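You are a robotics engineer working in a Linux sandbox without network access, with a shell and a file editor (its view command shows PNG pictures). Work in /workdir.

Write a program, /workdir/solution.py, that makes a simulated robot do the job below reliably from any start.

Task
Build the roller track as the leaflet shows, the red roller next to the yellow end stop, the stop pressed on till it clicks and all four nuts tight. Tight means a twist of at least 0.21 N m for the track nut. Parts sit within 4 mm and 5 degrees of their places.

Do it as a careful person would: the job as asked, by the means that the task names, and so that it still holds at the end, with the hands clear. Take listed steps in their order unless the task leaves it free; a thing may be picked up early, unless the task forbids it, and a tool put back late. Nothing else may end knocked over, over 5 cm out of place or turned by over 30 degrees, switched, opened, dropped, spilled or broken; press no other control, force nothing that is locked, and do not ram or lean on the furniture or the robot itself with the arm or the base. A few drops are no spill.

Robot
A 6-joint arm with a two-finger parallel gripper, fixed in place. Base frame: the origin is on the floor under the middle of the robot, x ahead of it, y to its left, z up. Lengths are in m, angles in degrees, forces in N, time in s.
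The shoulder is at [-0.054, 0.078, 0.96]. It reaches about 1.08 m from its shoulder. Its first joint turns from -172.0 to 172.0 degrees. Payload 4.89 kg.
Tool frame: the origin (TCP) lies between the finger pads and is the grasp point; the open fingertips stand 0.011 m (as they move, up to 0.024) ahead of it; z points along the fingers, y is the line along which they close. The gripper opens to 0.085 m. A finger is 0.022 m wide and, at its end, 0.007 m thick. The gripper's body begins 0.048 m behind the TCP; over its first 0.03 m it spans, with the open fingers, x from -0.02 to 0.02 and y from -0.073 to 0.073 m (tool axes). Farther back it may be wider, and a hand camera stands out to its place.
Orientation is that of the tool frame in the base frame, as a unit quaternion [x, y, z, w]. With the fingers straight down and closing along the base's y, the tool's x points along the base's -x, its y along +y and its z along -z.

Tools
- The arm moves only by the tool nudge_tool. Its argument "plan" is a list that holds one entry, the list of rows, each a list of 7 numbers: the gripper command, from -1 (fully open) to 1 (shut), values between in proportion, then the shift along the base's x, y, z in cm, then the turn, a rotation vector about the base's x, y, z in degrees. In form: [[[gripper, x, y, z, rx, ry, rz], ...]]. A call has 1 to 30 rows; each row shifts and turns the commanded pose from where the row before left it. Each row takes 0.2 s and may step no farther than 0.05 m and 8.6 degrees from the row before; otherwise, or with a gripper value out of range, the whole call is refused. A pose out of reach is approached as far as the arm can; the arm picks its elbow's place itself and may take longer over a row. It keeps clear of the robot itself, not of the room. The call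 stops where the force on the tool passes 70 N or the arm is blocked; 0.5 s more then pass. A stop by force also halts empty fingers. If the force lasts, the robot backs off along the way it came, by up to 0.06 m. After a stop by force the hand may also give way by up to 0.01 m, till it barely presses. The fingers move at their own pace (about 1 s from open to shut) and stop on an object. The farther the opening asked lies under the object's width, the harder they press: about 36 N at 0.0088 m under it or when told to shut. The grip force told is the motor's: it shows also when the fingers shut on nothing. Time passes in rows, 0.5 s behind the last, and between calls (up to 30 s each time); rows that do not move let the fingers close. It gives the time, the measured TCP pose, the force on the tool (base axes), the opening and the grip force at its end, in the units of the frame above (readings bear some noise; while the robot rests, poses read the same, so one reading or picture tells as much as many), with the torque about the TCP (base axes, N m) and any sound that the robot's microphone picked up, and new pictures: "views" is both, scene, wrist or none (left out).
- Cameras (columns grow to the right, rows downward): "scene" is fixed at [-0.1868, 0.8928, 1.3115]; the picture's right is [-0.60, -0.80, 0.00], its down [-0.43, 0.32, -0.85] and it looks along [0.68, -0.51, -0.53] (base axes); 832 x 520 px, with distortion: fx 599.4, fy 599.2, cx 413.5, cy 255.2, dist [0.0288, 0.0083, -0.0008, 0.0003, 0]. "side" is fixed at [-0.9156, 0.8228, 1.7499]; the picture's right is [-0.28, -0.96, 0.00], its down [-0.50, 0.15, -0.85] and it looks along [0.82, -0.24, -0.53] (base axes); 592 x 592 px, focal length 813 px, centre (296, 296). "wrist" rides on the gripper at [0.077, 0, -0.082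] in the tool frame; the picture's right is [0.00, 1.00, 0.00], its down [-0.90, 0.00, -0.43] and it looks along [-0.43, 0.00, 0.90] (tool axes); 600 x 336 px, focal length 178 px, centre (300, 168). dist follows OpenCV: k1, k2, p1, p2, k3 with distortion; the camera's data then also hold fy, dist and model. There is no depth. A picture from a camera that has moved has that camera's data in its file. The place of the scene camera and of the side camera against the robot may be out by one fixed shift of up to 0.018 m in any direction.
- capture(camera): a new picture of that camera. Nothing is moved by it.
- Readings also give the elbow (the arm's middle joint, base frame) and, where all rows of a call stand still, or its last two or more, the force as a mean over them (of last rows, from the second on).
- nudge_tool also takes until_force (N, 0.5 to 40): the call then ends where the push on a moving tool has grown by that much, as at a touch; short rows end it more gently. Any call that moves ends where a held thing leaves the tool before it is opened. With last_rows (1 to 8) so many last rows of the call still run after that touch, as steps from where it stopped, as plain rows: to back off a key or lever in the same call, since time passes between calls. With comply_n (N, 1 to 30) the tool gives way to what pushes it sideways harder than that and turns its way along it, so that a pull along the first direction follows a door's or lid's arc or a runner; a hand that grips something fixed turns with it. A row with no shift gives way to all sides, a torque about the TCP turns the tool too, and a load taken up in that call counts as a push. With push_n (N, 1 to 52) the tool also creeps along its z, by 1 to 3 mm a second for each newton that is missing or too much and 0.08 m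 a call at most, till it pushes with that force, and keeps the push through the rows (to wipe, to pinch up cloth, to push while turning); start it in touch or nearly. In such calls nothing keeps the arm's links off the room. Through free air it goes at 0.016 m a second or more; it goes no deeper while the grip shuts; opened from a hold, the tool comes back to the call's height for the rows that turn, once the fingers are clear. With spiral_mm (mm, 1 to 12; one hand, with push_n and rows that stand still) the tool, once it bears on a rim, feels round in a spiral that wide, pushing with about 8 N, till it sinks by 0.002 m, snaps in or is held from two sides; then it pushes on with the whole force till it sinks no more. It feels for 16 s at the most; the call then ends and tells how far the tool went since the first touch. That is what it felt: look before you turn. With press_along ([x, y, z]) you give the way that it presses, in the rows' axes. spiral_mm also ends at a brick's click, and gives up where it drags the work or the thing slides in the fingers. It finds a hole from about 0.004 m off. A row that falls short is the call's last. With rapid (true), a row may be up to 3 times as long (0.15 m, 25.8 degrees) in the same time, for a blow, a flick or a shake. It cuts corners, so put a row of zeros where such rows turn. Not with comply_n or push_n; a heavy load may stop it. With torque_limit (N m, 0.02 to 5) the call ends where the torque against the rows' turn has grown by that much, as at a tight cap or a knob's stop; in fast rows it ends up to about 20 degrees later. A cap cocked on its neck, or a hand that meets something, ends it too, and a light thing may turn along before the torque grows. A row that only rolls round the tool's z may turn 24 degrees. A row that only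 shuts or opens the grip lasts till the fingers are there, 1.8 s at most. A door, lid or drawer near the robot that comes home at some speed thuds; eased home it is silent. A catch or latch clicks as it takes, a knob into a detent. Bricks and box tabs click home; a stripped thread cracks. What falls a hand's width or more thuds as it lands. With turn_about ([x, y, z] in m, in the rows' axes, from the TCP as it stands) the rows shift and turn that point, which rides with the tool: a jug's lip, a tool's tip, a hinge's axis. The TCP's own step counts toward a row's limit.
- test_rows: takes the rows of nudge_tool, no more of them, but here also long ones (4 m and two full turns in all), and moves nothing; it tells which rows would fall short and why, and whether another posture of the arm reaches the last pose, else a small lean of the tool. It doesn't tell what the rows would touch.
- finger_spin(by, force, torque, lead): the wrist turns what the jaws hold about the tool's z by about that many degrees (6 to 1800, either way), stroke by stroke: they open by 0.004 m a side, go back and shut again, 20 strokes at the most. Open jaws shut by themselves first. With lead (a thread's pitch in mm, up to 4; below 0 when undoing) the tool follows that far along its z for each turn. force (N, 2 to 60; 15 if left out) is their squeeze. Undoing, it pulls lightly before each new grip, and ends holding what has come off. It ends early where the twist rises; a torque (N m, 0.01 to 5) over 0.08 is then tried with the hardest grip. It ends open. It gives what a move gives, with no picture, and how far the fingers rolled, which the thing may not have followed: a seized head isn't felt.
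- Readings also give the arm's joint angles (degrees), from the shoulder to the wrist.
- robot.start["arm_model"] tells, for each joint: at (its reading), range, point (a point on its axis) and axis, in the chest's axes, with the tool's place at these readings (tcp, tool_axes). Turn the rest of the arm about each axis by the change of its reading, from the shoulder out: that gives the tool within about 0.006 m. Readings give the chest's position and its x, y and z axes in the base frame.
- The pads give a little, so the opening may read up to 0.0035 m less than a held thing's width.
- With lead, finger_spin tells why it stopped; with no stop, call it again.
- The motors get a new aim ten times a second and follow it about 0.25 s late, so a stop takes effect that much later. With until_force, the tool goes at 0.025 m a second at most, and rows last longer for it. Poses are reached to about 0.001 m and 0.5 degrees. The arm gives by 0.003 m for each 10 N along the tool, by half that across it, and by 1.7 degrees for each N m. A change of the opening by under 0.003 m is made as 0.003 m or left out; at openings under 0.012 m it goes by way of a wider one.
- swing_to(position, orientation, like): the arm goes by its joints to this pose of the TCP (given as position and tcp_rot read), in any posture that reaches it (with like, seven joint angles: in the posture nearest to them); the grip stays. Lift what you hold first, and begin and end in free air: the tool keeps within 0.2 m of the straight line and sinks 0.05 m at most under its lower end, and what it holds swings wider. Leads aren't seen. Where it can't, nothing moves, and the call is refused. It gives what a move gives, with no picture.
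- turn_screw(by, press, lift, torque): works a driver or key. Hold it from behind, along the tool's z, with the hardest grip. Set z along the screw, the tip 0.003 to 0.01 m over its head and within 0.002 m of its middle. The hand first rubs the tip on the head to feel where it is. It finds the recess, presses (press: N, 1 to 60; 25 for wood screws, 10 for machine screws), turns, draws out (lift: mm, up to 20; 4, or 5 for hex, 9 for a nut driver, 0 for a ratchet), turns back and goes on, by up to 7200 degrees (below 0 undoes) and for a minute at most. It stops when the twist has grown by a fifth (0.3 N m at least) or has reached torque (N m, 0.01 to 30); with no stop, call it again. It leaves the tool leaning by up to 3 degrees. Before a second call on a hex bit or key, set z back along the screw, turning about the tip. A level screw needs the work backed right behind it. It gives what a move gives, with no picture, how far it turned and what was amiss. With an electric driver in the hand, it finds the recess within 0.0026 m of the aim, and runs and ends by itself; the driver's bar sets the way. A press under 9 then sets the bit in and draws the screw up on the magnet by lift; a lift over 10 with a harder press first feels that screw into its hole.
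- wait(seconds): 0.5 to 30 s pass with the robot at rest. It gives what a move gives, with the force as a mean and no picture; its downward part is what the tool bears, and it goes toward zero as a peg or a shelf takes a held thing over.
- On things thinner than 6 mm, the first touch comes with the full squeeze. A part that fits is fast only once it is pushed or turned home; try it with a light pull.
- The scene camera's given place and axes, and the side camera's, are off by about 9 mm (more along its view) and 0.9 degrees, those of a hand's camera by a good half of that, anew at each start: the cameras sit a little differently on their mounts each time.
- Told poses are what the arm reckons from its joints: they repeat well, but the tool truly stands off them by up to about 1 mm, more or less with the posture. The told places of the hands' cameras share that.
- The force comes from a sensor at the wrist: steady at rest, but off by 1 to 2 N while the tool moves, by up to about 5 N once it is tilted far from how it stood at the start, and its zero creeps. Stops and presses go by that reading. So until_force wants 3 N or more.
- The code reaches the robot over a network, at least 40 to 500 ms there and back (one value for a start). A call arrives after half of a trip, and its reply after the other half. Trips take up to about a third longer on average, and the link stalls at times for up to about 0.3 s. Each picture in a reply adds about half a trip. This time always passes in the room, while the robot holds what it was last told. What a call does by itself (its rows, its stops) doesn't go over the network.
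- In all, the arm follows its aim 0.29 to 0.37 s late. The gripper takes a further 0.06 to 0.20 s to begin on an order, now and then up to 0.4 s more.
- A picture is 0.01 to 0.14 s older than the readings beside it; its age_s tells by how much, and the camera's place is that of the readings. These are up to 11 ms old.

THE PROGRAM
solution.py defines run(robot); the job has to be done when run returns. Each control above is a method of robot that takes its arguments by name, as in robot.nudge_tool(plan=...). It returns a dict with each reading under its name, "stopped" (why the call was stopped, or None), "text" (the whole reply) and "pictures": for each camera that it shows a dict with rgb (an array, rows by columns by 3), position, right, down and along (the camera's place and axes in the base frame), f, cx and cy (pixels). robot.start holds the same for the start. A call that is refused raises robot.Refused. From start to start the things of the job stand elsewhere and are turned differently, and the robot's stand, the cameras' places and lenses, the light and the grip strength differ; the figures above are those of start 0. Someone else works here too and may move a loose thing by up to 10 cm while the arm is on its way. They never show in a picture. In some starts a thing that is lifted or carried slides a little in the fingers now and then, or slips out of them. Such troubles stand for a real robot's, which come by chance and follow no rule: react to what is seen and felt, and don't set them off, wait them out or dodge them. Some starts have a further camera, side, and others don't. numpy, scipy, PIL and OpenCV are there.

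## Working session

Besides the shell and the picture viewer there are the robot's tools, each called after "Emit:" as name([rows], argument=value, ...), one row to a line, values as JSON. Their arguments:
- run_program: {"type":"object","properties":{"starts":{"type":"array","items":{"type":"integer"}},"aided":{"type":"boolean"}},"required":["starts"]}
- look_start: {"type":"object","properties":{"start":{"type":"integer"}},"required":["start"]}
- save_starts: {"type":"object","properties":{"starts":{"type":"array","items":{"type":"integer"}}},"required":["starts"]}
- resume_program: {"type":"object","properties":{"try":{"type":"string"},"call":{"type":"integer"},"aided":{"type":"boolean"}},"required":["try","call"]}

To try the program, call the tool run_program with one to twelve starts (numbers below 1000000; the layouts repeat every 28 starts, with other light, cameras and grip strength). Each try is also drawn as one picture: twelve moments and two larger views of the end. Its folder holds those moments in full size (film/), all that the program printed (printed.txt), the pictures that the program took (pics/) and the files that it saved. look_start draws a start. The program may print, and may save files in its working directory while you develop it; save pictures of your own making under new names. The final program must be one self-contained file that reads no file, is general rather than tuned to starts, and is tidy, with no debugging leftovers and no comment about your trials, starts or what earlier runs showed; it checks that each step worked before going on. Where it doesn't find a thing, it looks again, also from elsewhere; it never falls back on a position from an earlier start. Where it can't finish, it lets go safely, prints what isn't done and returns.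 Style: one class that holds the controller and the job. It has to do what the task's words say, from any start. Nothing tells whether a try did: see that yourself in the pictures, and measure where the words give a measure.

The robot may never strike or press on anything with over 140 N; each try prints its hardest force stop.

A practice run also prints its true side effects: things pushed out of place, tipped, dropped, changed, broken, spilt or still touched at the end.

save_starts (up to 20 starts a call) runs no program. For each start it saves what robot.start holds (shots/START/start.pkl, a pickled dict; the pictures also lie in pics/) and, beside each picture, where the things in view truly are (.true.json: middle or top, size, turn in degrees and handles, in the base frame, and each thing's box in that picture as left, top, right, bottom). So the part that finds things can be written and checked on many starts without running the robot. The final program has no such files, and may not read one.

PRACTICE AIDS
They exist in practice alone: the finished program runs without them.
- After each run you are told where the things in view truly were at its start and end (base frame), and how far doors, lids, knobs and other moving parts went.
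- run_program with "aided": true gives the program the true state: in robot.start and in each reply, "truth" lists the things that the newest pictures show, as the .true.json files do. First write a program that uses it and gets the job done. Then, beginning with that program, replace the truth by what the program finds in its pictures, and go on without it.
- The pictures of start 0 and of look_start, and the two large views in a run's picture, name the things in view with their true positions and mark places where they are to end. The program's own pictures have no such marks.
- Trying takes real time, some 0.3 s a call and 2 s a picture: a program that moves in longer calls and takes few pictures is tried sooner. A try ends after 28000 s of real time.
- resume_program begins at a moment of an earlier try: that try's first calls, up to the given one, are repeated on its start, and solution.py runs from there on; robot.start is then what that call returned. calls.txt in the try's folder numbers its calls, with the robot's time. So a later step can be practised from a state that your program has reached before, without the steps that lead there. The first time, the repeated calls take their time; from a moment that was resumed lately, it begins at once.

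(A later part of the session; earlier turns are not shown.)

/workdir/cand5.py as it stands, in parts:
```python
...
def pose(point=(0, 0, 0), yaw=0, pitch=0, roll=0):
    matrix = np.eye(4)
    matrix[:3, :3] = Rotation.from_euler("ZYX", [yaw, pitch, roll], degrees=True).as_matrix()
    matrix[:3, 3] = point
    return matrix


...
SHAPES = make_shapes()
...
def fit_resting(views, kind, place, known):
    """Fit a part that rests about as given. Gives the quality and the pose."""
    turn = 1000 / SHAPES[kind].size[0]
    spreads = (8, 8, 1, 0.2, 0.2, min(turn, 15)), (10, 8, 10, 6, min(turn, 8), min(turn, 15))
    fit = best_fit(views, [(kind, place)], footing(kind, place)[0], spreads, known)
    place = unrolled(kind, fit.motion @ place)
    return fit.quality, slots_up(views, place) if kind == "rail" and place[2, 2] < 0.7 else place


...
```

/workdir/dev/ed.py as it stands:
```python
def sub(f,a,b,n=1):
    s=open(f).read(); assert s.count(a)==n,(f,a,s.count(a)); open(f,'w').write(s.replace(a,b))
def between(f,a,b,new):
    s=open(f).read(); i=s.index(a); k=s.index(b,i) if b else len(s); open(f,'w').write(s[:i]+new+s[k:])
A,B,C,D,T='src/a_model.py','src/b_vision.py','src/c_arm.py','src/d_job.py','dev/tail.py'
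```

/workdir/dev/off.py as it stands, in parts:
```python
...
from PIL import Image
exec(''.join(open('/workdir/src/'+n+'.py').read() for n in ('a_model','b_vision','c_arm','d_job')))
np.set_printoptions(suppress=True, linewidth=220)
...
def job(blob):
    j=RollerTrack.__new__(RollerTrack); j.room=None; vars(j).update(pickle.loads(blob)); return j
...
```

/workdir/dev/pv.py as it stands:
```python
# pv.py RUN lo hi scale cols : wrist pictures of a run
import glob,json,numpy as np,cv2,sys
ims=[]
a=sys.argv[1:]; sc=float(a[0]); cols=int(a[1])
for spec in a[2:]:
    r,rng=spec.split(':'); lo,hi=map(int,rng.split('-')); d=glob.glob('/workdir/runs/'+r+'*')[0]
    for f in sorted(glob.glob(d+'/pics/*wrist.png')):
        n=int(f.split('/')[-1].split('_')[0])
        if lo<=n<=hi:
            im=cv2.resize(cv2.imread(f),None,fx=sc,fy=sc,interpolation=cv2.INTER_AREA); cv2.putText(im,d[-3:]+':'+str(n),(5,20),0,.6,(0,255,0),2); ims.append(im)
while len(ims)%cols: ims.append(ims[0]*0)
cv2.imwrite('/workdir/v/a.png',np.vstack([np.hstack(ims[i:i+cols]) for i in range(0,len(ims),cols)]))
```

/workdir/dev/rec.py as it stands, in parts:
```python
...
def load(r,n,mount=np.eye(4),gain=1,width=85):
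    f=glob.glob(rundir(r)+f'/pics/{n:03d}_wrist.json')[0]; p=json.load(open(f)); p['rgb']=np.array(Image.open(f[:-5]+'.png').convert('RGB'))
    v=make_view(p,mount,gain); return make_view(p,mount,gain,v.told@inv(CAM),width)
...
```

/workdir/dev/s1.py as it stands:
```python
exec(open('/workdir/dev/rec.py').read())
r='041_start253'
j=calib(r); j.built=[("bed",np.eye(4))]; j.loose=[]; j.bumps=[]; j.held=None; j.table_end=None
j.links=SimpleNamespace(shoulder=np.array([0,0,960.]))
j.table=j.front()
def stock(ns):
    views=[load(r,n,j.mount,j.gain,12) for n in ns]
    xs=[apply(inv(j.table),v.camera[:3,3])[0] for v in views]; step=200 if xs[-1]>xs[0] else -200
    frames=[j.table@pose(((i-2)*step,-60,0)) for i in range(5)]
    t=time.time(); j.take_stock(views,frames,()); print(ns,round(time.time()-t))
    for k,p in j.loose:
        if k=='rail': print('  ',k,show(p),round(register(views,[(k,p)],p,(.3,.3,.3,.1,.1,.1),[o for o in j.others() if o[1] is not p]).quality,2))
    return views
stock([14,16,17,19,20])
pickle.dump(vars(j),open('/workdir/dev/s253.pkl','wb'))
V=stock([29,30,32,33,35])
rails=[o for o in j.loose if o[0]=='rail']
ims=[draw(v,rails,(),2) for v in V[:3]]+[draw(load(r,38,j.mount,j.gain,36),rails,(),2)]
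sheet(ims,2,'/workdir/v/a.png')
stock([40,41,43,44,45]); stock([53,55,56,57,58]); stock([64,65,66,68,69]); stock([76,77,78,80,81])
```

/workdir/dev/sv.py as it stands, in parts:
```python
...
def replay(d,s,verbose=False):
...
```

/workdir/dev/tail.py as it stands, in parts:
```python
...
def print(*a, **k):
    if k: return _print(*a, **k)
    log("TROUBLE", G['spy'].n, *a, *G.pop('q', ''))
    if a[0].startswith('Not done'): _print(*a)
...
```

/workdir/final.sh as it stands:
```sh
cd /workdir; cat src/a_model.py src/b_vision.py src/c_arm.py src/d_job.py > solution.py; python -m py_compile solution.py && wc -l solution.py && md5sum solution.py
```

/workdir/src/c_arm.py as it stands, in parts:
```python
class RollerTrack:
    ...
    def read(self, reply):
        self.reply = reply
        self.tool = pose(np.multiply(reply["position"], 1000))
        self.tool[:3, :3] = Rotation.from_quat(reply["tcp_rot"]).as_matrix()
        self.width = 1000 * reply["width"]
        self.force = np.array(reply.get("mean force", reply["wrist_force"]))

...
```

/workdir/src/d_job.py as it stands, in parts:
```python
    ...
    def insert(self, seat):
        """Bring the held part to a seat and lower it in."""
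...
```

View /workdir/v/a.png

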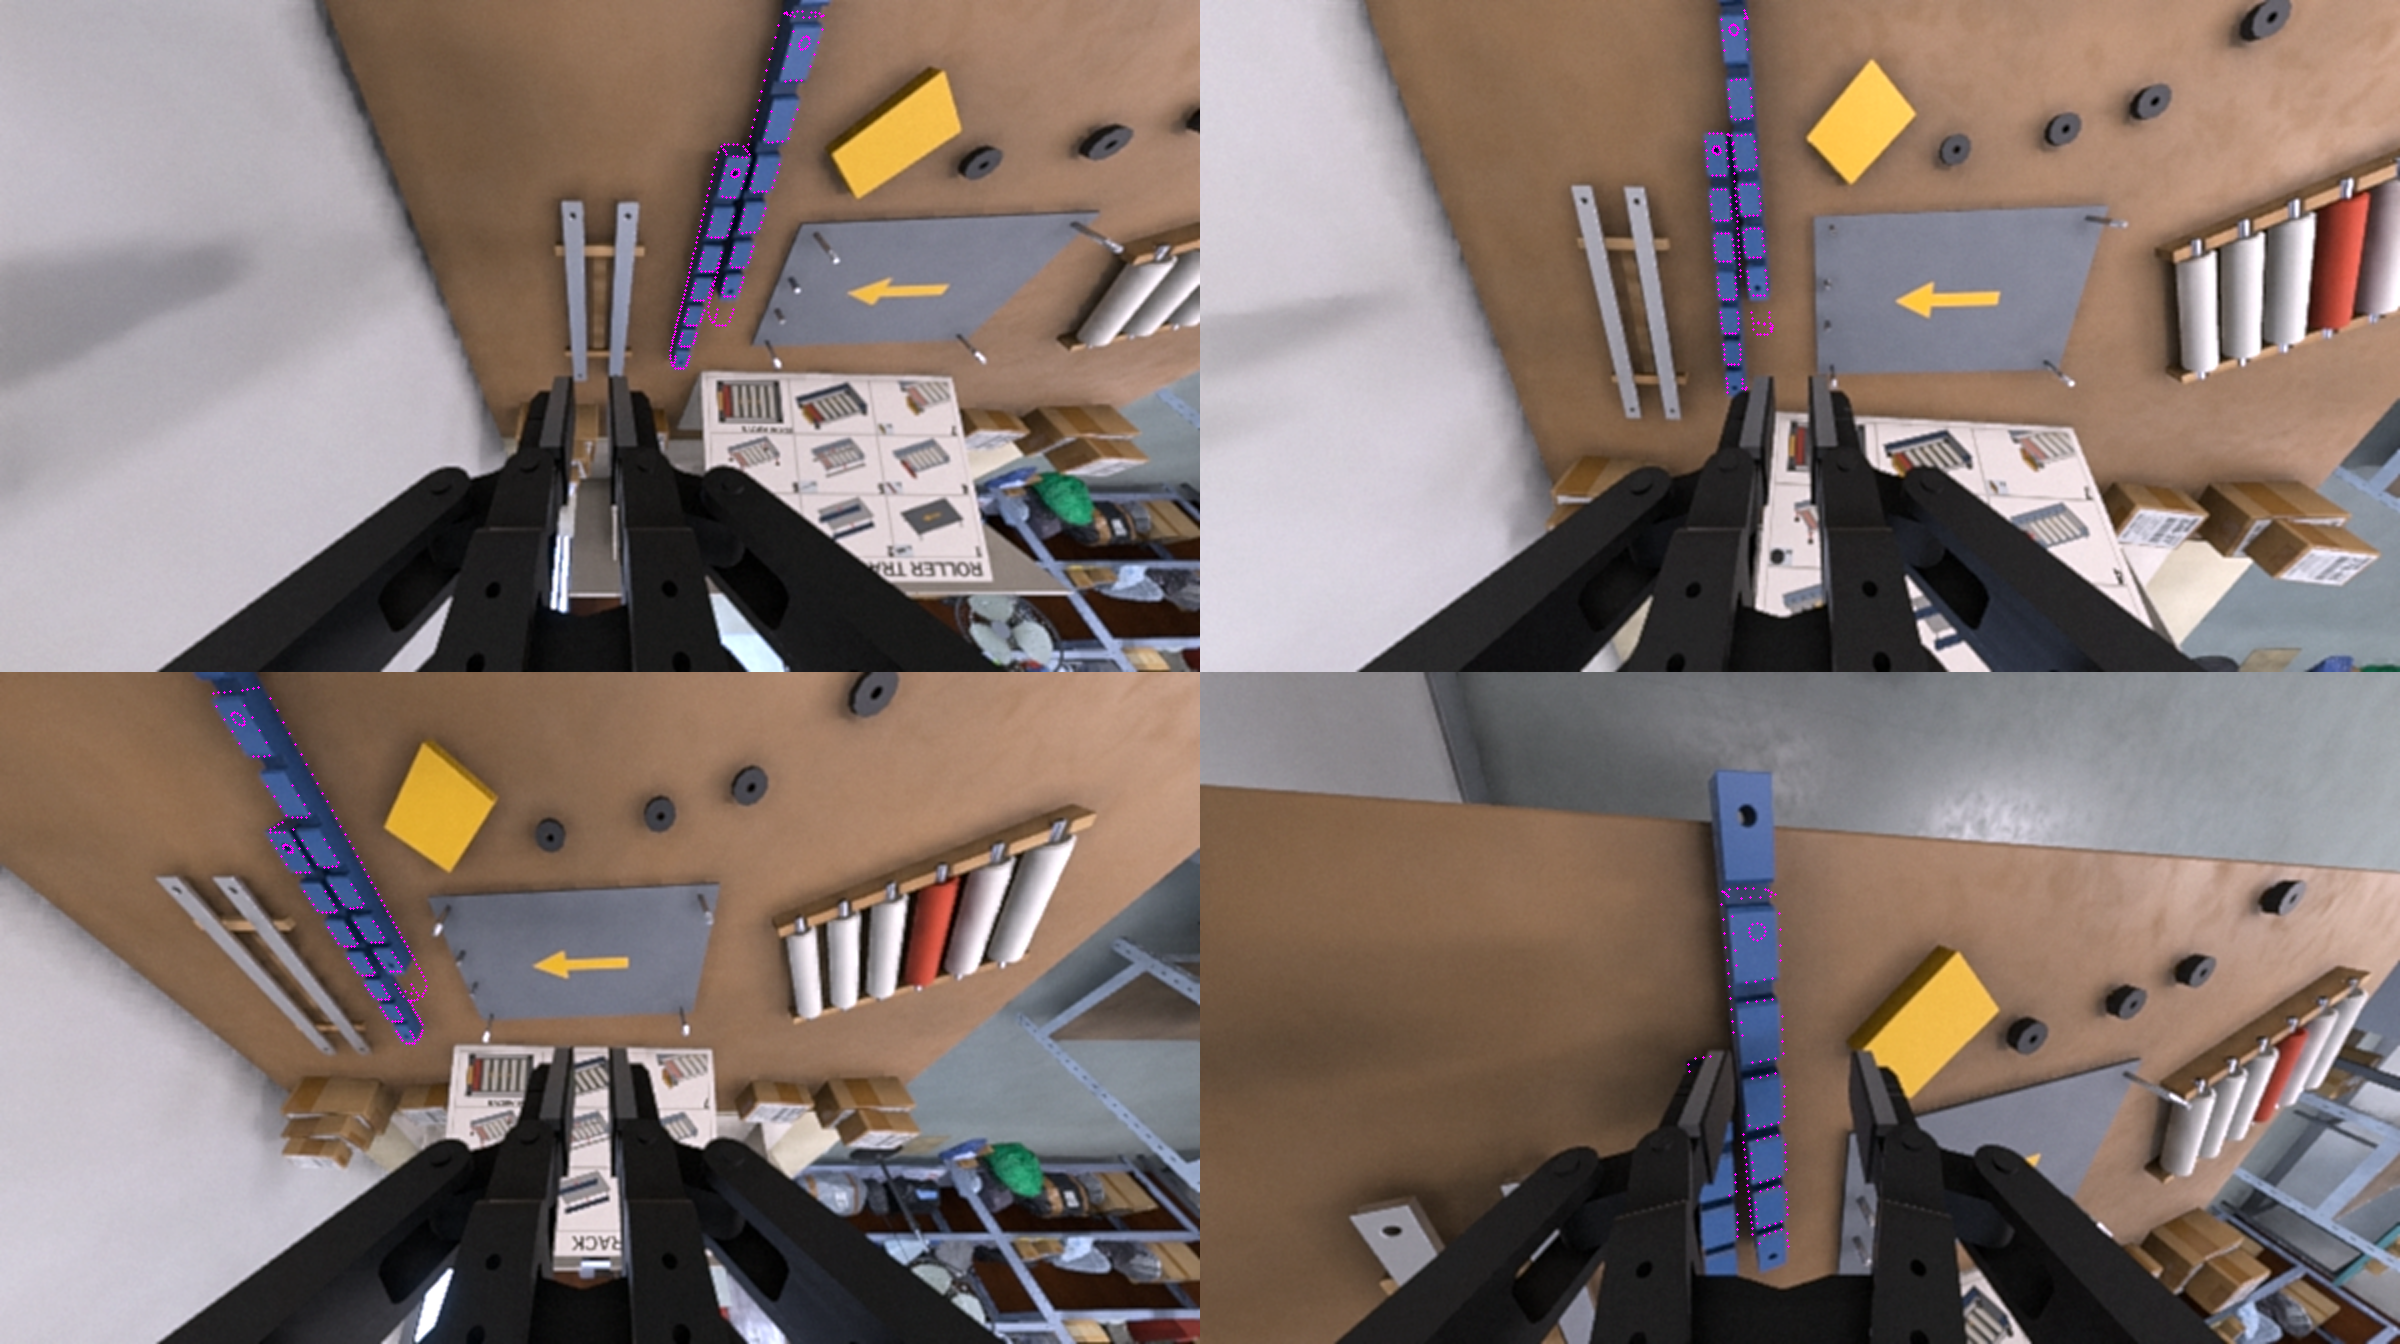

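```bash
cd /workdir && cp -r src src_bak8 && python - <<'E'
exec(open('dev/ed.py').read())
sub(B,'''    """Fit a part that rests about as given. Gives the quality and the pose."""
    turn = 1000 / SHAPES[kind].size[0]
    spreads = (8, 8, 1, 0.2, 0.2, min(turn, 15)), (10, 8, 10, 6, min(turn, 8), min(turn, 15))
''','''    """Fit a part that rests about as given. Gives the quality and the pose. A long part may
    reach out of the pictures, so it is also sought well along its length."""
    turn = 1000 / SHAPES[kind].size[0]
    spreads = [(8, 8, 1, 0.2, 0.2, min(turn, 15)), (10, 8, 10, 6, min(turn, 8), min(turn, 15))]
    if kind in ("rail", "bar"):
        spreads.insert(1, (70, 8, 1, 0.2, 0.2, turn))
''')
E
python dev/s1.py; head -40 dev/sv.py
```

```text
041_start253 7 0.27268471628625035 [ 2.   3.3 -1.6  0.3  0.3  0.2] [728.6 504.6 740.7 -42.    0.    0. ]
[14, 16, 17, 19, 20] 30
   rail [897.8 310.8 756.3  44.9   0.   -0.1] 0.88
   rail [812.4 297.7 756.5  48.1  -0.   -0. ] 0.83
[29, 30, 32, 33, 35] 10
   rail [897.6 310.6 756.   45.    0.   -0.1] 0.85
   rail [782.8 235.1 756.1  48.    0.   -0. ] 0.86
[40, 41, 43, 44, 45] 5
   rail [897.7 310.7 756.3  45.   -0.   -0.1] 0.92
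   rail [783.  235.2 756.3  48.    0.   -0.1] 0.82
[53, 55, 56, 57, 58] 5
   rail [897.7 310.4 756.1  45.    0.   -0.2] 0.85
   rail [783.  234.8 756.1  48.    0.   -0.1] 0.88
[64, 65, 66, 68, 69] 4
   rail [897.9 310.6 756.2  45.   -0.   -0.2] 0.93
   rail [783.1 235.1 756.3  48.    0.   -0.2] 0.84
[76, 77, 78, 80, 81] 4
   rail [897.4 310.4 756.3  45.    0.   -0.2] 0.88
   rail [782.9 234.9 756.3  48.    0.   -0.2] 0.85
"""sv.py RUNGLOB [call ...] : replays surveys offline, compares with the truth"""
exec(open('/workdir/dev/off.py').read())
NAME={'side rail':'rail','keeper bar':'bar','track roller':'roller','brake roller':'red roller','track nut':'nut','end stop':'stop'}
def replay(d,s,verbose=False):
    j=job(s['state']); j.table_end=596; views=[view_of(d,i) for i in s['views']]
    truth={}
    for i in s['views']:
        for t in i['truth'] or []:
            if t['name'] in NAME: truth[t['name'],tuple(np.round(t['centre'],2))]=t
    t0=time.time()
    try: j.take_stock(views,s['frames'],s['seats'])
    except RuntimeError as e: print('  ERR',e)
    bad=[]; parts=j.others()[1:]
    for t in truth.values():
        c=np.multiply(t['centre'],1000); e=min([norm(p[:3,3]-c) for k,p in parts if k==NAME[t['name']]]+[999])
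        if e>6: bad.append(('miss',t['name'],apply(inv(j.table),c).round().tolist(),t['tilt'],round(e)))
    for k,p in j.loose:
        e=min([norm(p[:3,3]-np.multiply(t['centre'],1000)) for t in truth.values() if NAME[t['name']]==k]+[999])
        if e>6: bad.append(('false',k,show(inv(j.table)@p).round().tolist()))
    if bad or verbose: print(d[-12:],s['n'],f'{time.time()-t0:.0f}s',*bad,flush=True)
    return j,views,bad
if __name__=='__main__':
    n=0
    for d in sorted(glob.glob('/workdir/runs/'+sys.argv[1]+'*')):
        for s in pickle.load(open(d+'/surv.pkl','rb')):
            if (len(sys.argv)>2 and str(s['n']) in sys.argv[2:]) or (len(sys.argv)==2 and s['n']>20):
                j,views,bad=replay(d,s,len(sys.argv)>2); n+=1
                if len(sys.argv)>2: sheet([draw(v,j.others(),scale=1.4) for v in views[1:4]+[views[0]]],2,'/workdir/v/a.png')
    print(n,'surveys')
```

```bash
cd /workdir && python dev/pv.py 0.7 3 041_start253:191-213 041_start253:417-440 041_start250:441-475 && cp v/a.png v/b.png
```

```text
(no output)
```

View /workdir/v/b.png

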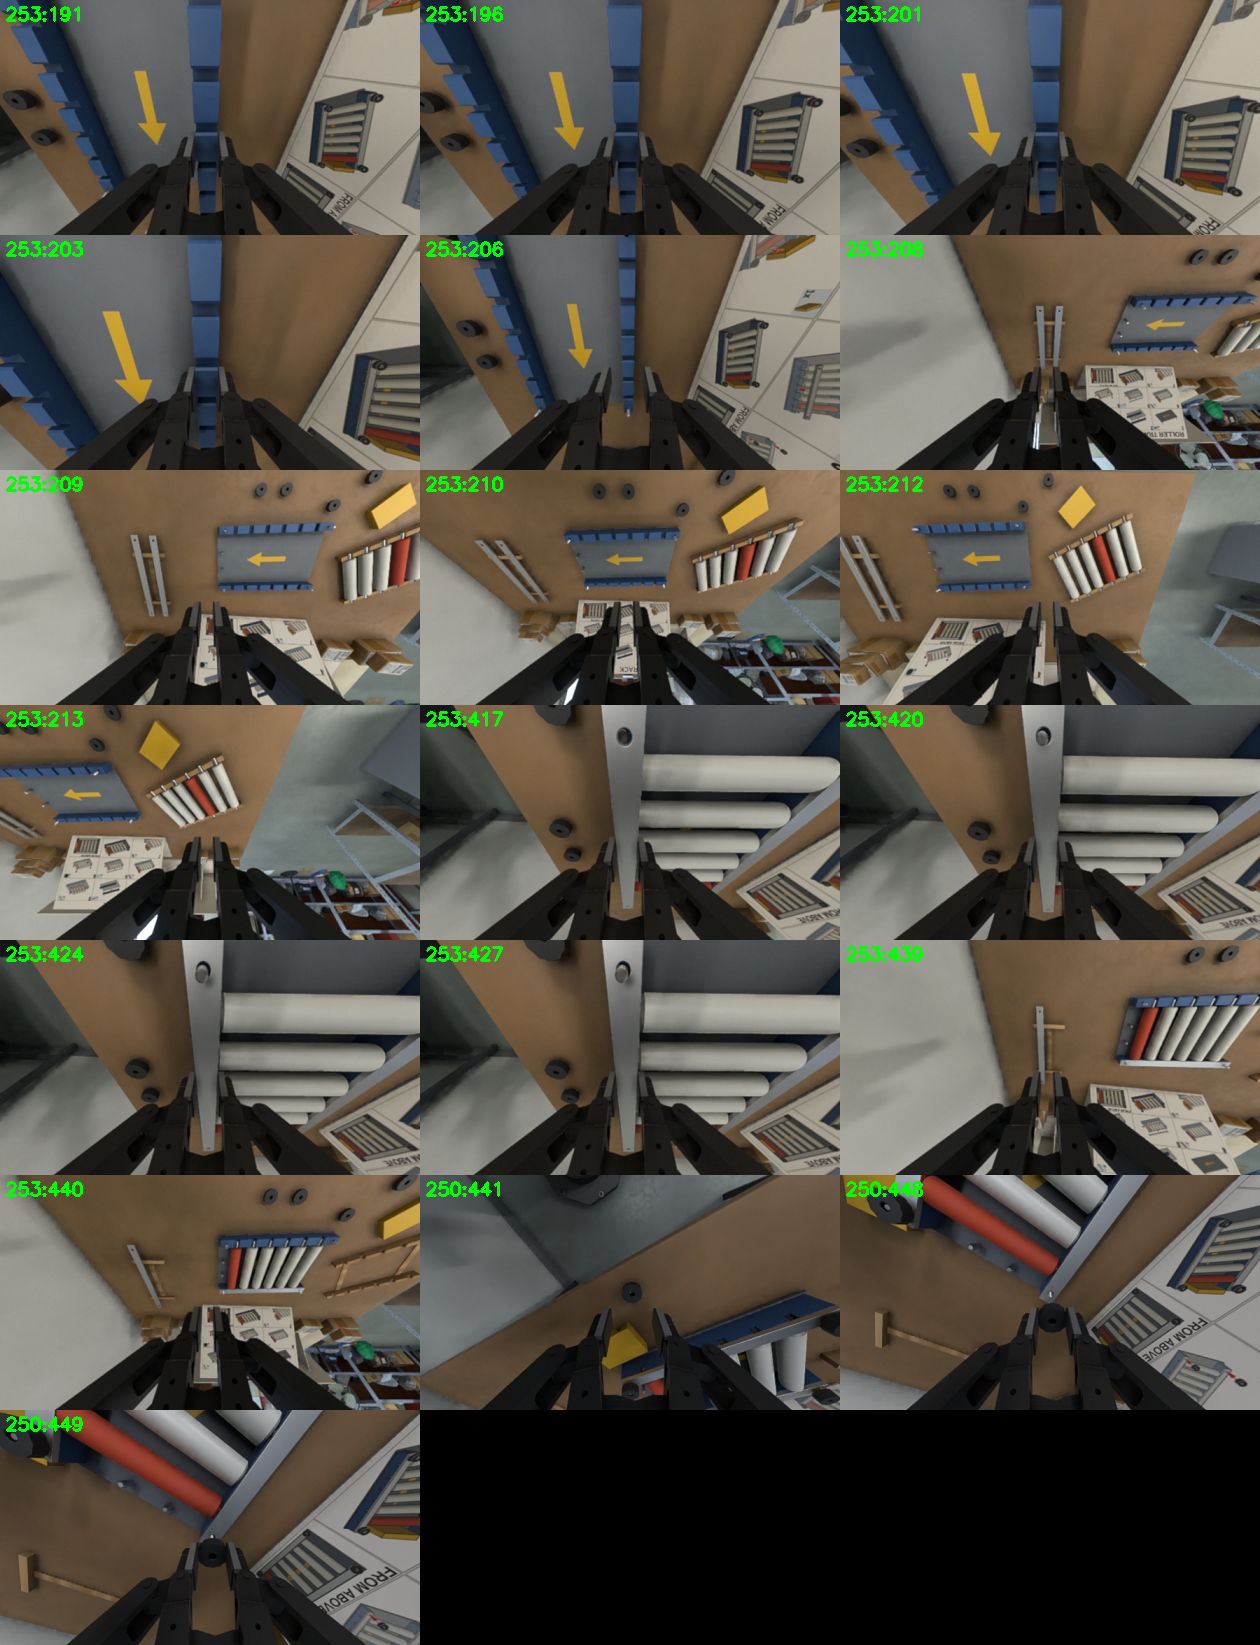

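```bash
cd /workdir && ls runs/*/surv.pkl | wc -l && cat > dev/s2.py <<'E'
import sys
which=sys.argv[1]; sys.argv=sys.argv[:1]
txt=open('/workdir/dev/sv.py').read().split("if __name__")[0]
off=open('/workdir/dev/off.py').read().replace("/workdir/src/","/workdir/"+which+"/")
exec(off); exec(txt.replace("exec(open('/workdir/dev/off.py').read())",""))
import cv2; cv2.setNumThreads(1)
n=0; t00=time.time()
for f in sorted(glob.glob('/workdir/runs/*/surv.pkl'))[::-1]:
    d=f[:-9]
    for s in pickle.load(open(f,'rb')):
        try:
            j=job(s['state'])
            if sum(k in('rail','bar') for k,_ in j.built)>=4: continue
            replay(d,s); n+=1
        except Exception as e: print(d[-12:],s['n'],'skip',repr(e)[:60],flush=True)
        if n>=110: break
    if n>=110: break
print(n,'surveys',round(time.time()-t00))
E
export OMP_NUM_THREADS=1 OPENBLAS_NUM_THREADS=1; (python dev/s2.py src > v/new.txt 2>&1 &  python dev/s2.py src_bak8 > v/old.txt 2>&1; wait); tail -3 v/new.txt v/old.txt
```

```text
55
Still running in the background as job /tmp/bash_jobs.1000/dfe8116be6bb (pid 11383).
```

```bash
cd /workdir; for i in $(seq 56); do [ -f /tmp/bash_jobs.1000/dfe8116be6bb/rc ] && break; sleep 10; done; cut -c1-230 v/new.txt; echo ======; cut -c1-230 v/old.txt
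```

```text
035_start226 14 32s ('false', 'rail', [219.0, -66.0, 16.0, 89.0, -0.0, -0.0]) ('false', 'rail', [284.0, -84.0, 16.0, 83.0, -0.0, -0.0]) ('false', 'roller', [-256.0, 45.0, 21.0, 102.0, 0.0, 0.0]) ('false', 'roller', [-340.0, 27.0, 
035_start226 62 22s ('false', 'roller', [-266.0, 11.0, 22.0, 110.0, 0.0, 0.0]) ('false', 'roller', [-347.0, -18.0, 22.0, 110.0, 0.0, 0.0]) ('false', 'roller', [-307.0, -4.0, 22.0, 110.0, -0.0, 0.0]) ('false', 'roller', [-469.0, -6
035_start223 14 30s ('false', 'rail', [203.0, -41.0, 16.0, 90.0, -0.0, -0.0]) ('false', 'rail', [506.0, -100.0, 15.0, 95.0, 0.0, -0.0]) ('false', 'roller', [-279.0, -82.0, 21.0, 113.0, 0.0, -0.0]) ('false', 'roller', [-240.0, -65.
035_start145 14 29s ('false', 'rail', [212.0, -39.0, 15.0, 98.0, 0.0, -0.0]) ('false', 'rail', [277.0, -110.0, 16.0, 92.0, 0.0, -0.0]) ('false', 'roller', [-276.0, -15.0, 20.0, 106.0, 0.0, 0.0]) ('false', 'roller', [-317.0, -26.0,
035_start144 14 28s ('false', 'rail', [458.0, -157.0, 16.0, 78.0, 0.0, -0.0]) ('false', 'rail', [262.0, -60.0, 16.0, 89.0, 0.0, -0.0]) ('false', 'roller', [-289.0, -91.0, 21.0, 99.0, 0.0, 0.0]) ('false', 'roller', [-247.0, -85.0, 
035_start144 25 11s ('false', 'rail', [465.0, -98.0, 16.0, 86.0, 0.0, -0.0]) ('false', 'roller', [-284.0, -131.0, 21.0, 107.0, 0.0, -0.0]) ('false', 'roller', [-243.0, -118.0, 21.0, 107.0, 0.0, 0.0]) ('false', 'roller', [-325.0, -
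035_start144 73 9s ('false', 'roller', [-284.0, -130.0, 22.0, 107.0, 0.0, -0.0]) ('false', 'roller', [-243.0, -118.0, 21.0, 107.0, 0.0, 0.0]) ('false', 'roller', [-325.0, -143.0, 22.0, 107.0, 0.0, 0.0]) ('false', 'roller', [-449.0
035_start141 14 31s ('false', 'rail', [200.0, -98.0, 16.0, 90.0, -0.0, -0.0]) ('false', 'rail', [255.0, -31.0, 16.0, 87.0, 0.0, -0.0]) ('false', 'roller', [-283.0, 21.0, 21.0, 114.0, 0.0, 0.0]) ('false', 'roller', [-361.0, -14.0, 
035_start141 62 9s ('false', 'roller', [-262.0, 10.0, 21.0, 117.0, 0.0, 0.0]) ('false', 'roller', [-338.0, -28.0, 21.0, 117.0, 0.0, 0.0]) ('false', 'roller', [-300.0, -9.0, 21.0, 117.0, 0.0, 0.0]) ('false', 'roller', [-415.0, -67.
035_start134 14 28s ('false', 'rail', [192.0, -88.0, 16.0, 89.0, 0.0, -0.0]) ('false', 'rail', [259.0, -41.0, 16.0, 92.0, 0.0, -0.0]) ('false', 'roller', [-265.0, -76.0, 21.0, 91.0, 0.0, 0.0]) ('false', 'roller', [-351.0, -77.0, 2
035_start134 65 23s ('false', 'roller', [-257.0, -66.0, 22.0, 89.0, 0.0, 0.0]) ('false', 'roller', [-342.0, -65.0, 22.0, 89.0, 0.0, 0.0]) ('false', 'roller', [-300.0, -66.0, 22.0, 89.0, 0.0, 0.0]) ('false', 'roller', [-472.0, -63.
035_start132 14 30s ('false', 'rail', [192.0, -79.0, 16.0, 85.0, 0.0, -0.0]) ('false', 'rail', [249.0, -105.0, 16.0, 90.0, 0.0, -0.0]) ('false', 'roller', [-319.0, -39.0, 22.0, 55.0, 0.0, -0.0]) ('false', 'roller', [-284.0, -64.0,
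035_start132 47 12s ('false', 'rail', [279.0, -101.0, 16.0, 91.0, 0.0, -0.0]) ('false', 'roller', [-289.0, -43.0, 22.0, 56.0, 0.0, 0.0]) ('false', 'roller', [-430.0, 55.0, 22.0, 56.0, 0.0, -0.0]) ('false', 'roller', [-397.0, 29.0,
035_start132 71 10s ('false', 'roller', [-290.0, -44.0, 22.0, 56.0, 0.0, 0.0]) ('false', 'roller', [-432.0, 52.0, 22.0, 56.0, 0.0, 0.0]) ('false', 'roller', [-396.0, 29.0, 22.0, 56.0, 0.0, 0.0]) ('false', 'roller', [-325.0, -20.0,
035_start132 183 15s ('false', 'roller', [-288.0, -42.0, 23.0, 56.0, 0.0, 0.0]) ('false', 'roller', [-430.0, 55.0, 22.0, 56.0, 0.0, -0.0]) ('false', 'bar', [355.0, -57.0, 16.0, 81.0, 0.0, -0.0]) ('false', 'bar', [410.0, -65.0, 16.
035_start129 14 29s ('false', 'rail', [213.0, -86.0, 16.0, 79.0, 0.0, -0.0]) ('false', 'rail', [258.0, -107.0, 16.0, 81.0, 0.0, -0.0]) ('false', 'roller', [-274.0, -36.0, 21.0, 112.0, 0.0, -0.0]) ('false', 'roller', [-314.0, -52.0
035_start129 62 25s ('false', 'roller', [-263.0, -69.0, 21.0, 119.0, 0.0, 0.0]) ('false', 'roller', [-301.0, -90.0, 21.0, 119.0, 0.0, 0.0]) ('false', 'roller', [-339.0, -110.0, 21.0, 119.0, 0.0, 0.0]) ('false', 'roller', [-414.0, 
035_start129 145 10s ('false', 'roller', [-263.0, -70.0, 21.0, 119.0, -0.0, 0.0]) ('false', 'roller', [-301.0, -90.0, 21.0, 119.0, 0.0, 0.0]) ('false', 'roller', [-338.0, -111.0, 21.0, 119.0, 0.0, 0.0]) ('false', 'roller', [-414.0
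022_start124 61 6s ('miss', 'track nut', [-237.0, -204.0, 14.0], 90, 72)
022_start124 66 8s ('miss', 'track nut', [-237.0, -204.0, 14.0], 90, 72)
022_start124 95 11s ('miss', 'track nut', [-237.0, -204.0, 14.0], 90, 72)
022_start124 100 7s ('miss', 'track nut', [-237.0, -204.0, 14.0], 90, 72)
022_start124 121 4s ('miss', 'track nut', [-237.0, -204.0, 14.0], 90, 72)
022_start124 126 8s ('miss', 'track nut', [-237.0, -204.0, 14.0], 90, 72)
022_start124 166 4s ('miss', 'track nut', [-237.0, -204.0, 14.0], 90, 72)
022_start124 177 4s ('miss', 'track nut', [-237.0, -204.0, 14.0], 90, 72)
022_start124 187 4s ('miss', 'track nut', [-237.0, -204.0, 14.0], 90, 72)
022_start124 201 4s ('miss', 'track nut', [-237.0, -204.0, 14.0], 90, 72)
022_start124 217 4s ('miss', 'track nut', [-237.0, -204.0, 14.0], 90, 72)
022_start124 222 6s ('miss', 'track nut', [-237.0, -204.0, 14.0], 90, 72)
022_start124 274 9s ('miss', 'track roller', [-523.0, -663.0, -726.0], 90, 999) ('miss', 'track nut', [-237.0, -204.0, 14.0], 90, 72) ('false', 'roller', [-121.0, 182.0, 15.0, 172.0, 5.0, 0.0])
022_start124 279 15s ('miss', 'track roller', [-523.0, -663.0, -726.0], 90, 999) ('miss', 'track nut', [-237.0, -204.0, 14.0], 90, 72)
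022_start124 284 9s ('miss', 'track roller', [-523.0, -663.0, -726.0], 90, 999) ('miss', 'track nut', [-237.0, -204.0, 14.0], 90, 72)
022_start124 289 14s ('miss', 'track roller', [-523.0, -663.0, -726.0], 90, 999) ('miss', 'track nut', [-237.0, -204.0, 14.0], 90, 72)
110 surveys 1641
======
035_start226 14 30s ('false', 'rail', [219.0, -66.0, 16.0, 89.0, -0.0, -0.0]) ('false', 'rail', [284.0, -84.0, 16.0, 83.0, -0.0, -0.0]) ('false', 'roller', [-256.0, 45.0, 21.0, 102.0, 0.0, 0.0]) ('false', 'roller', [-340.0, 27.0, 
035_start226 62 20s ('false', 'roller', [-266.0, 11.0, 22.0, 110.0, 0.0, 0.0]) ('false', 'roller', [-347.0, -18.0, 22.0, 110.0, 0.0, 0.0]) ('false', 'roller', [-307.0, -4.0, 22.0, 110.0, -0.0, 0.0]) ('false', 'roller', [-469.0, -6
035_start223 14 28s ('false', 'rail', [203.0, -41.0, 16.0, 90.0, -0.0, -0.0]) ('false', 'rail', [506.0, -100.0, 15.0, 95.0, 0.0, -0.0]) ('false', 'roller', [-279.0, -82.0, 21.0, 113.0, 0.0, -0.0]) ('false', 'roller', [-240.0, -65.
035_start145 14 26s ('false', 'rail', [212.0, -39.0, 15.0, 98.0, 0.0, -0.0]) ('false', 'rail', [277.0, -110.0, 16.0, 92.0, 0.0, -0.0]) ('false', 'roller', [-276.0, -15.0, 20.0, 106.0, 0.0, 0.0]) ('false', 'roller', [-317.0, -26.0,
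035_start144 14 26s ('false', 'rail', [458.0, -157.0, 16.0, 78.0, 0.0, -0.0]) ('false', 'rail', [262.0, -60.0, 16.0, 89.0, 0.0, -0.0]) ('false', 'roller', [-289.0, -91.0, 21.0, 99.0, 0.0, 0.0]) ('false', 'roller', [-247.0, -85.0, 
035_start144 25 9s ('false', 'rail', [465.0, -98.0, 16.0, 86.0, 0.0, -0.0]) ('false', 'roller', [-284.0, -131.0, 21.0, 107.0, 0.0, -0.0]) ('false', 'roller', [-243.0, -118.0, 21.0, 107.0, 0.0, 0.0]) ('false', 'roller', [-325.0, -1
035_start144 73 8s ('false', 'roller', [-284.0, -130.0, 22.0, 107.0, 0.0, -0.0]) ('false', 'roller', [-243.0, -118.0, 21.0, 107.0, 0.0, 0.0]) ('false', 'roller', [-325.0, -143.0, 22.0, 107.0, 0.0, 0.0]) ('false', 'roller', [-449.0
035_start141 14 32s ('false', 'rail', [200.0, -98.0, 16.0, 90.0, -0.0, -0.0]) ('false', 'rail', [255.0, -31.0, 16.0, 87.0, 0.0, -0.0]) ('false', 'roller', [-283.0, 21.0, 21.0, 114.0, 0.0, 0.0]) ('false', 'roller', [-361.0, -14.0, 
035_start141 62 9s ('false', 'roller', [-262.0, 10.0, 21.0, 117.0, 0.0, 0.0]) ('false', 'roller', [-338.0, -28.0, 21.0, 117.0, 0.0, 0.0]) ('false', 'roller', [-300.0, -9.0, 21.0, 117.0, 0.0, 0.0]) ('false', 'roller', [-415.0, -67.
035_start134 14 26s ('false', 'rail', [192.0, -88.0, 16.0, 89.0, 0.0, -0.0]) ('false', 'rail', [259.0, -41.0, 16.0, 92.0, 0.0, -0.0]) ('false', 'roller', [-265.0, -76.0, 21.0, 91.0, 0.0, 0.0]) ('false', 'roller', [-351.0, -77.0, 2
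035_start134 65 21s ('false', 'roller', [-257.0, -66.0, 22.0, 89.0, 0.0, 0.0]) ('false', 'roller', [-342.0, -65.0, 22.0, 89.0, 0.0, 0.0]) ('false', 'roller', [-300.0, -66.0, 22.0, 89.0, 0.0, 0.0]) ('false', 'roller', [-472.0, -63.
035_start132 14 27s ('false', 'rail', [192.0, -79.0, 16.0, 85.0, 0.0, -0.0]) ('false', 'rail', [249.0, -105.0, 16.0, 90.0, 0.0, -0.0]) ('false', 'roller', [-319.0, -39.0, 22.0, 55.0, 0.0, -0.0]) ('false', 'roller', [-284.0, -64.0,
035_start132 47 12s ('false', 'rail', [279.0, -101.0, 16.0, 91.0, 0.0, -0.0]) ('false', 'roller', [-289.0, -43.0, 22.0, 56.0, 0.0, 0.0]) ('false', 'roller', [-430.0, 55.0, 22.0, 56.0, 0.0, -0.0]) ('false', 'roller', [-397.0, 29.0,
035_start132 71 10s ('false', 'roller', [-290.0, -44.0, 22.0, 56.0, 0.0, 0.0]) ('false', 'roller', [-432.0, 52.0, 22.0, 56.0, 0.0, 0.0]) ('false', 'roller', [-396.0, 29.0, 22.0, 56.0, 0.0, 0.0]) ('false', 'roller', [-325.0, -20.0,
035_start132 183 14s ('false', 'roller', [-288.0, -42.0, 23.0, 56.0, 0.0, 0.0]) ('false', 'roller', [-430.0, 55.0, 22.0, 56.0, 0.0, -0.0]) ('false', 'bar', [355.0, -57.0, 16.0, 81.0, 0.0, -0.0]) ('false', 'bar', [410.0, -65.0, 16.
035_start129 14 26s ('false', 'rail', [213.0, -86.0, 16.0, 79.0, 0.0, -0.0]) ('false', 'rail', [258.0, -107.0, 16.0, 81.0, 0.0, -0.0]) ('false', 'roller', [-274.0, -36.0, 21.0, 112.0, 0.0, -0.0]) ('false', 'roller', [-314.0, -52.0
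035_start129 62 21s ('false', 'roller', [-263.0, -69.0, 21.0, 119.0, 0.0, 0.0]) ('false', 'roller', [-301.0, -90.0, 21.0, 119.0, 0.0, 0.0]) ('false', 'roller', [-339.0, -110.0, 21.0, 119.0, 0.0, 0.0]) ('false', 'roller', [-414.0, 
035_start129 145 9s ('false', 'roller', [-263.0, -70.0, 21.0, 119.0, -0.0, 0.0]) ('false', 'roller', [-301.0, -90.0, 21.0, 119.0, 0.0, 0.0]) ('false', 'roller', [-338.0, -111.0, 21.0, 119.0, 0.0, 0.0]) ('false', 'roller', [-414.0,
023_start127 14 30s ('miss', 'side rail', [486.0, -143.0, 15.0], 0, 9) ('false', 'rail', [480.0, -142.0, 21.0, 78.0, 2.0, -2.0])
022_start124 61 5s ('miss', 'track nut', [-237.0, -204.0, 14.0], 90, 72)
022_start124 66 7s ('miss', 'track nut', [-237.0, -204.0, 14.0], 90, 72)
022_start124 95 9s ('miss', 'track nut', [-237.0, -204.0, 14.0], 90, 72)
022_start124 100 7s ('miss', 'track nut', [-237.0, -204.0, 14.0], 90, 72)
022_start124 121 4s ('miss', 'track nut', [-237.0, -204.0, 14.0], 90, 72)
022_start124 126 7s ('miss', 'track nut', [-237.0, -204.0, 14.0], 90, 72)
022_start124 166 4s ('miss', 'track nut', [-237.0, -204.0, 14.0], 90, 72)
022_start124 177 5s ('miss', 'track nut', [-237.0, -204.0, 14.0], 90, 72)
022_start124 187 5s ('miss', 'track nut', [-237.0, -204.0, 14.0], 90, 72)
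022_start124 201 5s ('miss', 'track nut', [-237.0, -204.0, 14.0], 90, 72)
022_start124 217 4s ('miss', 'track nut', [-237.0, -204.0, 14.0], 90, 72)
022_start124 222 6s ('miss', 'track nut', [-237.0, -204.0, 14.0], 90, 72)
022_start124 274 9s ('miss', 'track roller', [-523.0, -663.0, -726.0], 90, 999) ('miss', 'track nut', [-237.0, -204.0, 14.0], 90, 72) ('false', 'roller', [-121.0, 182.0, 15.0, 172.0, 5.0, 0.0])
022_start124 279 15s ('miss', 'track roller', [-523.0, -663.0, -726.0], 90, 999) ('miss', 'track nut', [-237.0, -204.0, 14.0], 90, 72)
022_start124 284 10s ('miss', 'track roller', [-523.0, -663.0, -726.0], 90, 999) ('miss', 'track nut', [-237.0, -204.0, 14.0], 90, 72)
022_start124 289 16s ('miss', 'track roller', [-523.0, -663.0, -726.0], 90, 999) ('miss', 'track nut', [-237.0, -204.0, 14.0], 90, 72)
110 surveys 1531
```

```bash
cd /workdir && cat /tmp/bash_jobs.1000/dfe8116be6bb/stderr; sh final.sh; awk 'length>100' solution.py; diff cand5.py solution.py; cp solution.py cand6.py; ls runs | sed 's/.*start//' | sort -n | uniq | tail -8 | tr '\n' ' '
```

```text
tail: option used in invalid context -- 3
1805 solution.py
1ed9a88bbd4851c98c39989e35f02ac1  solution.py
638c638,639
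<     """Fit a part that rests about as given. Gives the quality and the pose."""
---
>     """Fit a part that rests about as given. Gives the quality and the pose. A long part may
>     reach out of the pictures, so it is also sought well along its length."""
640c641,643
<     spreads = (8, 8, 1, 0.2, 0.2, min(turn, 15)), (10, 8, 10, 6, min(turn, 8), min(turn, 15))
---
>     spreads = [(8, 8, 1, 0.2, 0.2, min(turn, 15)), (10, 8, 10, 6, min(turn, 8), min(turn, 15))]
>     if kind in ("rail", "bar"):
>         spreads.insert(1, (70, 8, 1, 0.2, 0.2, turn))
250 251 252 253 254 264 265 268 
```

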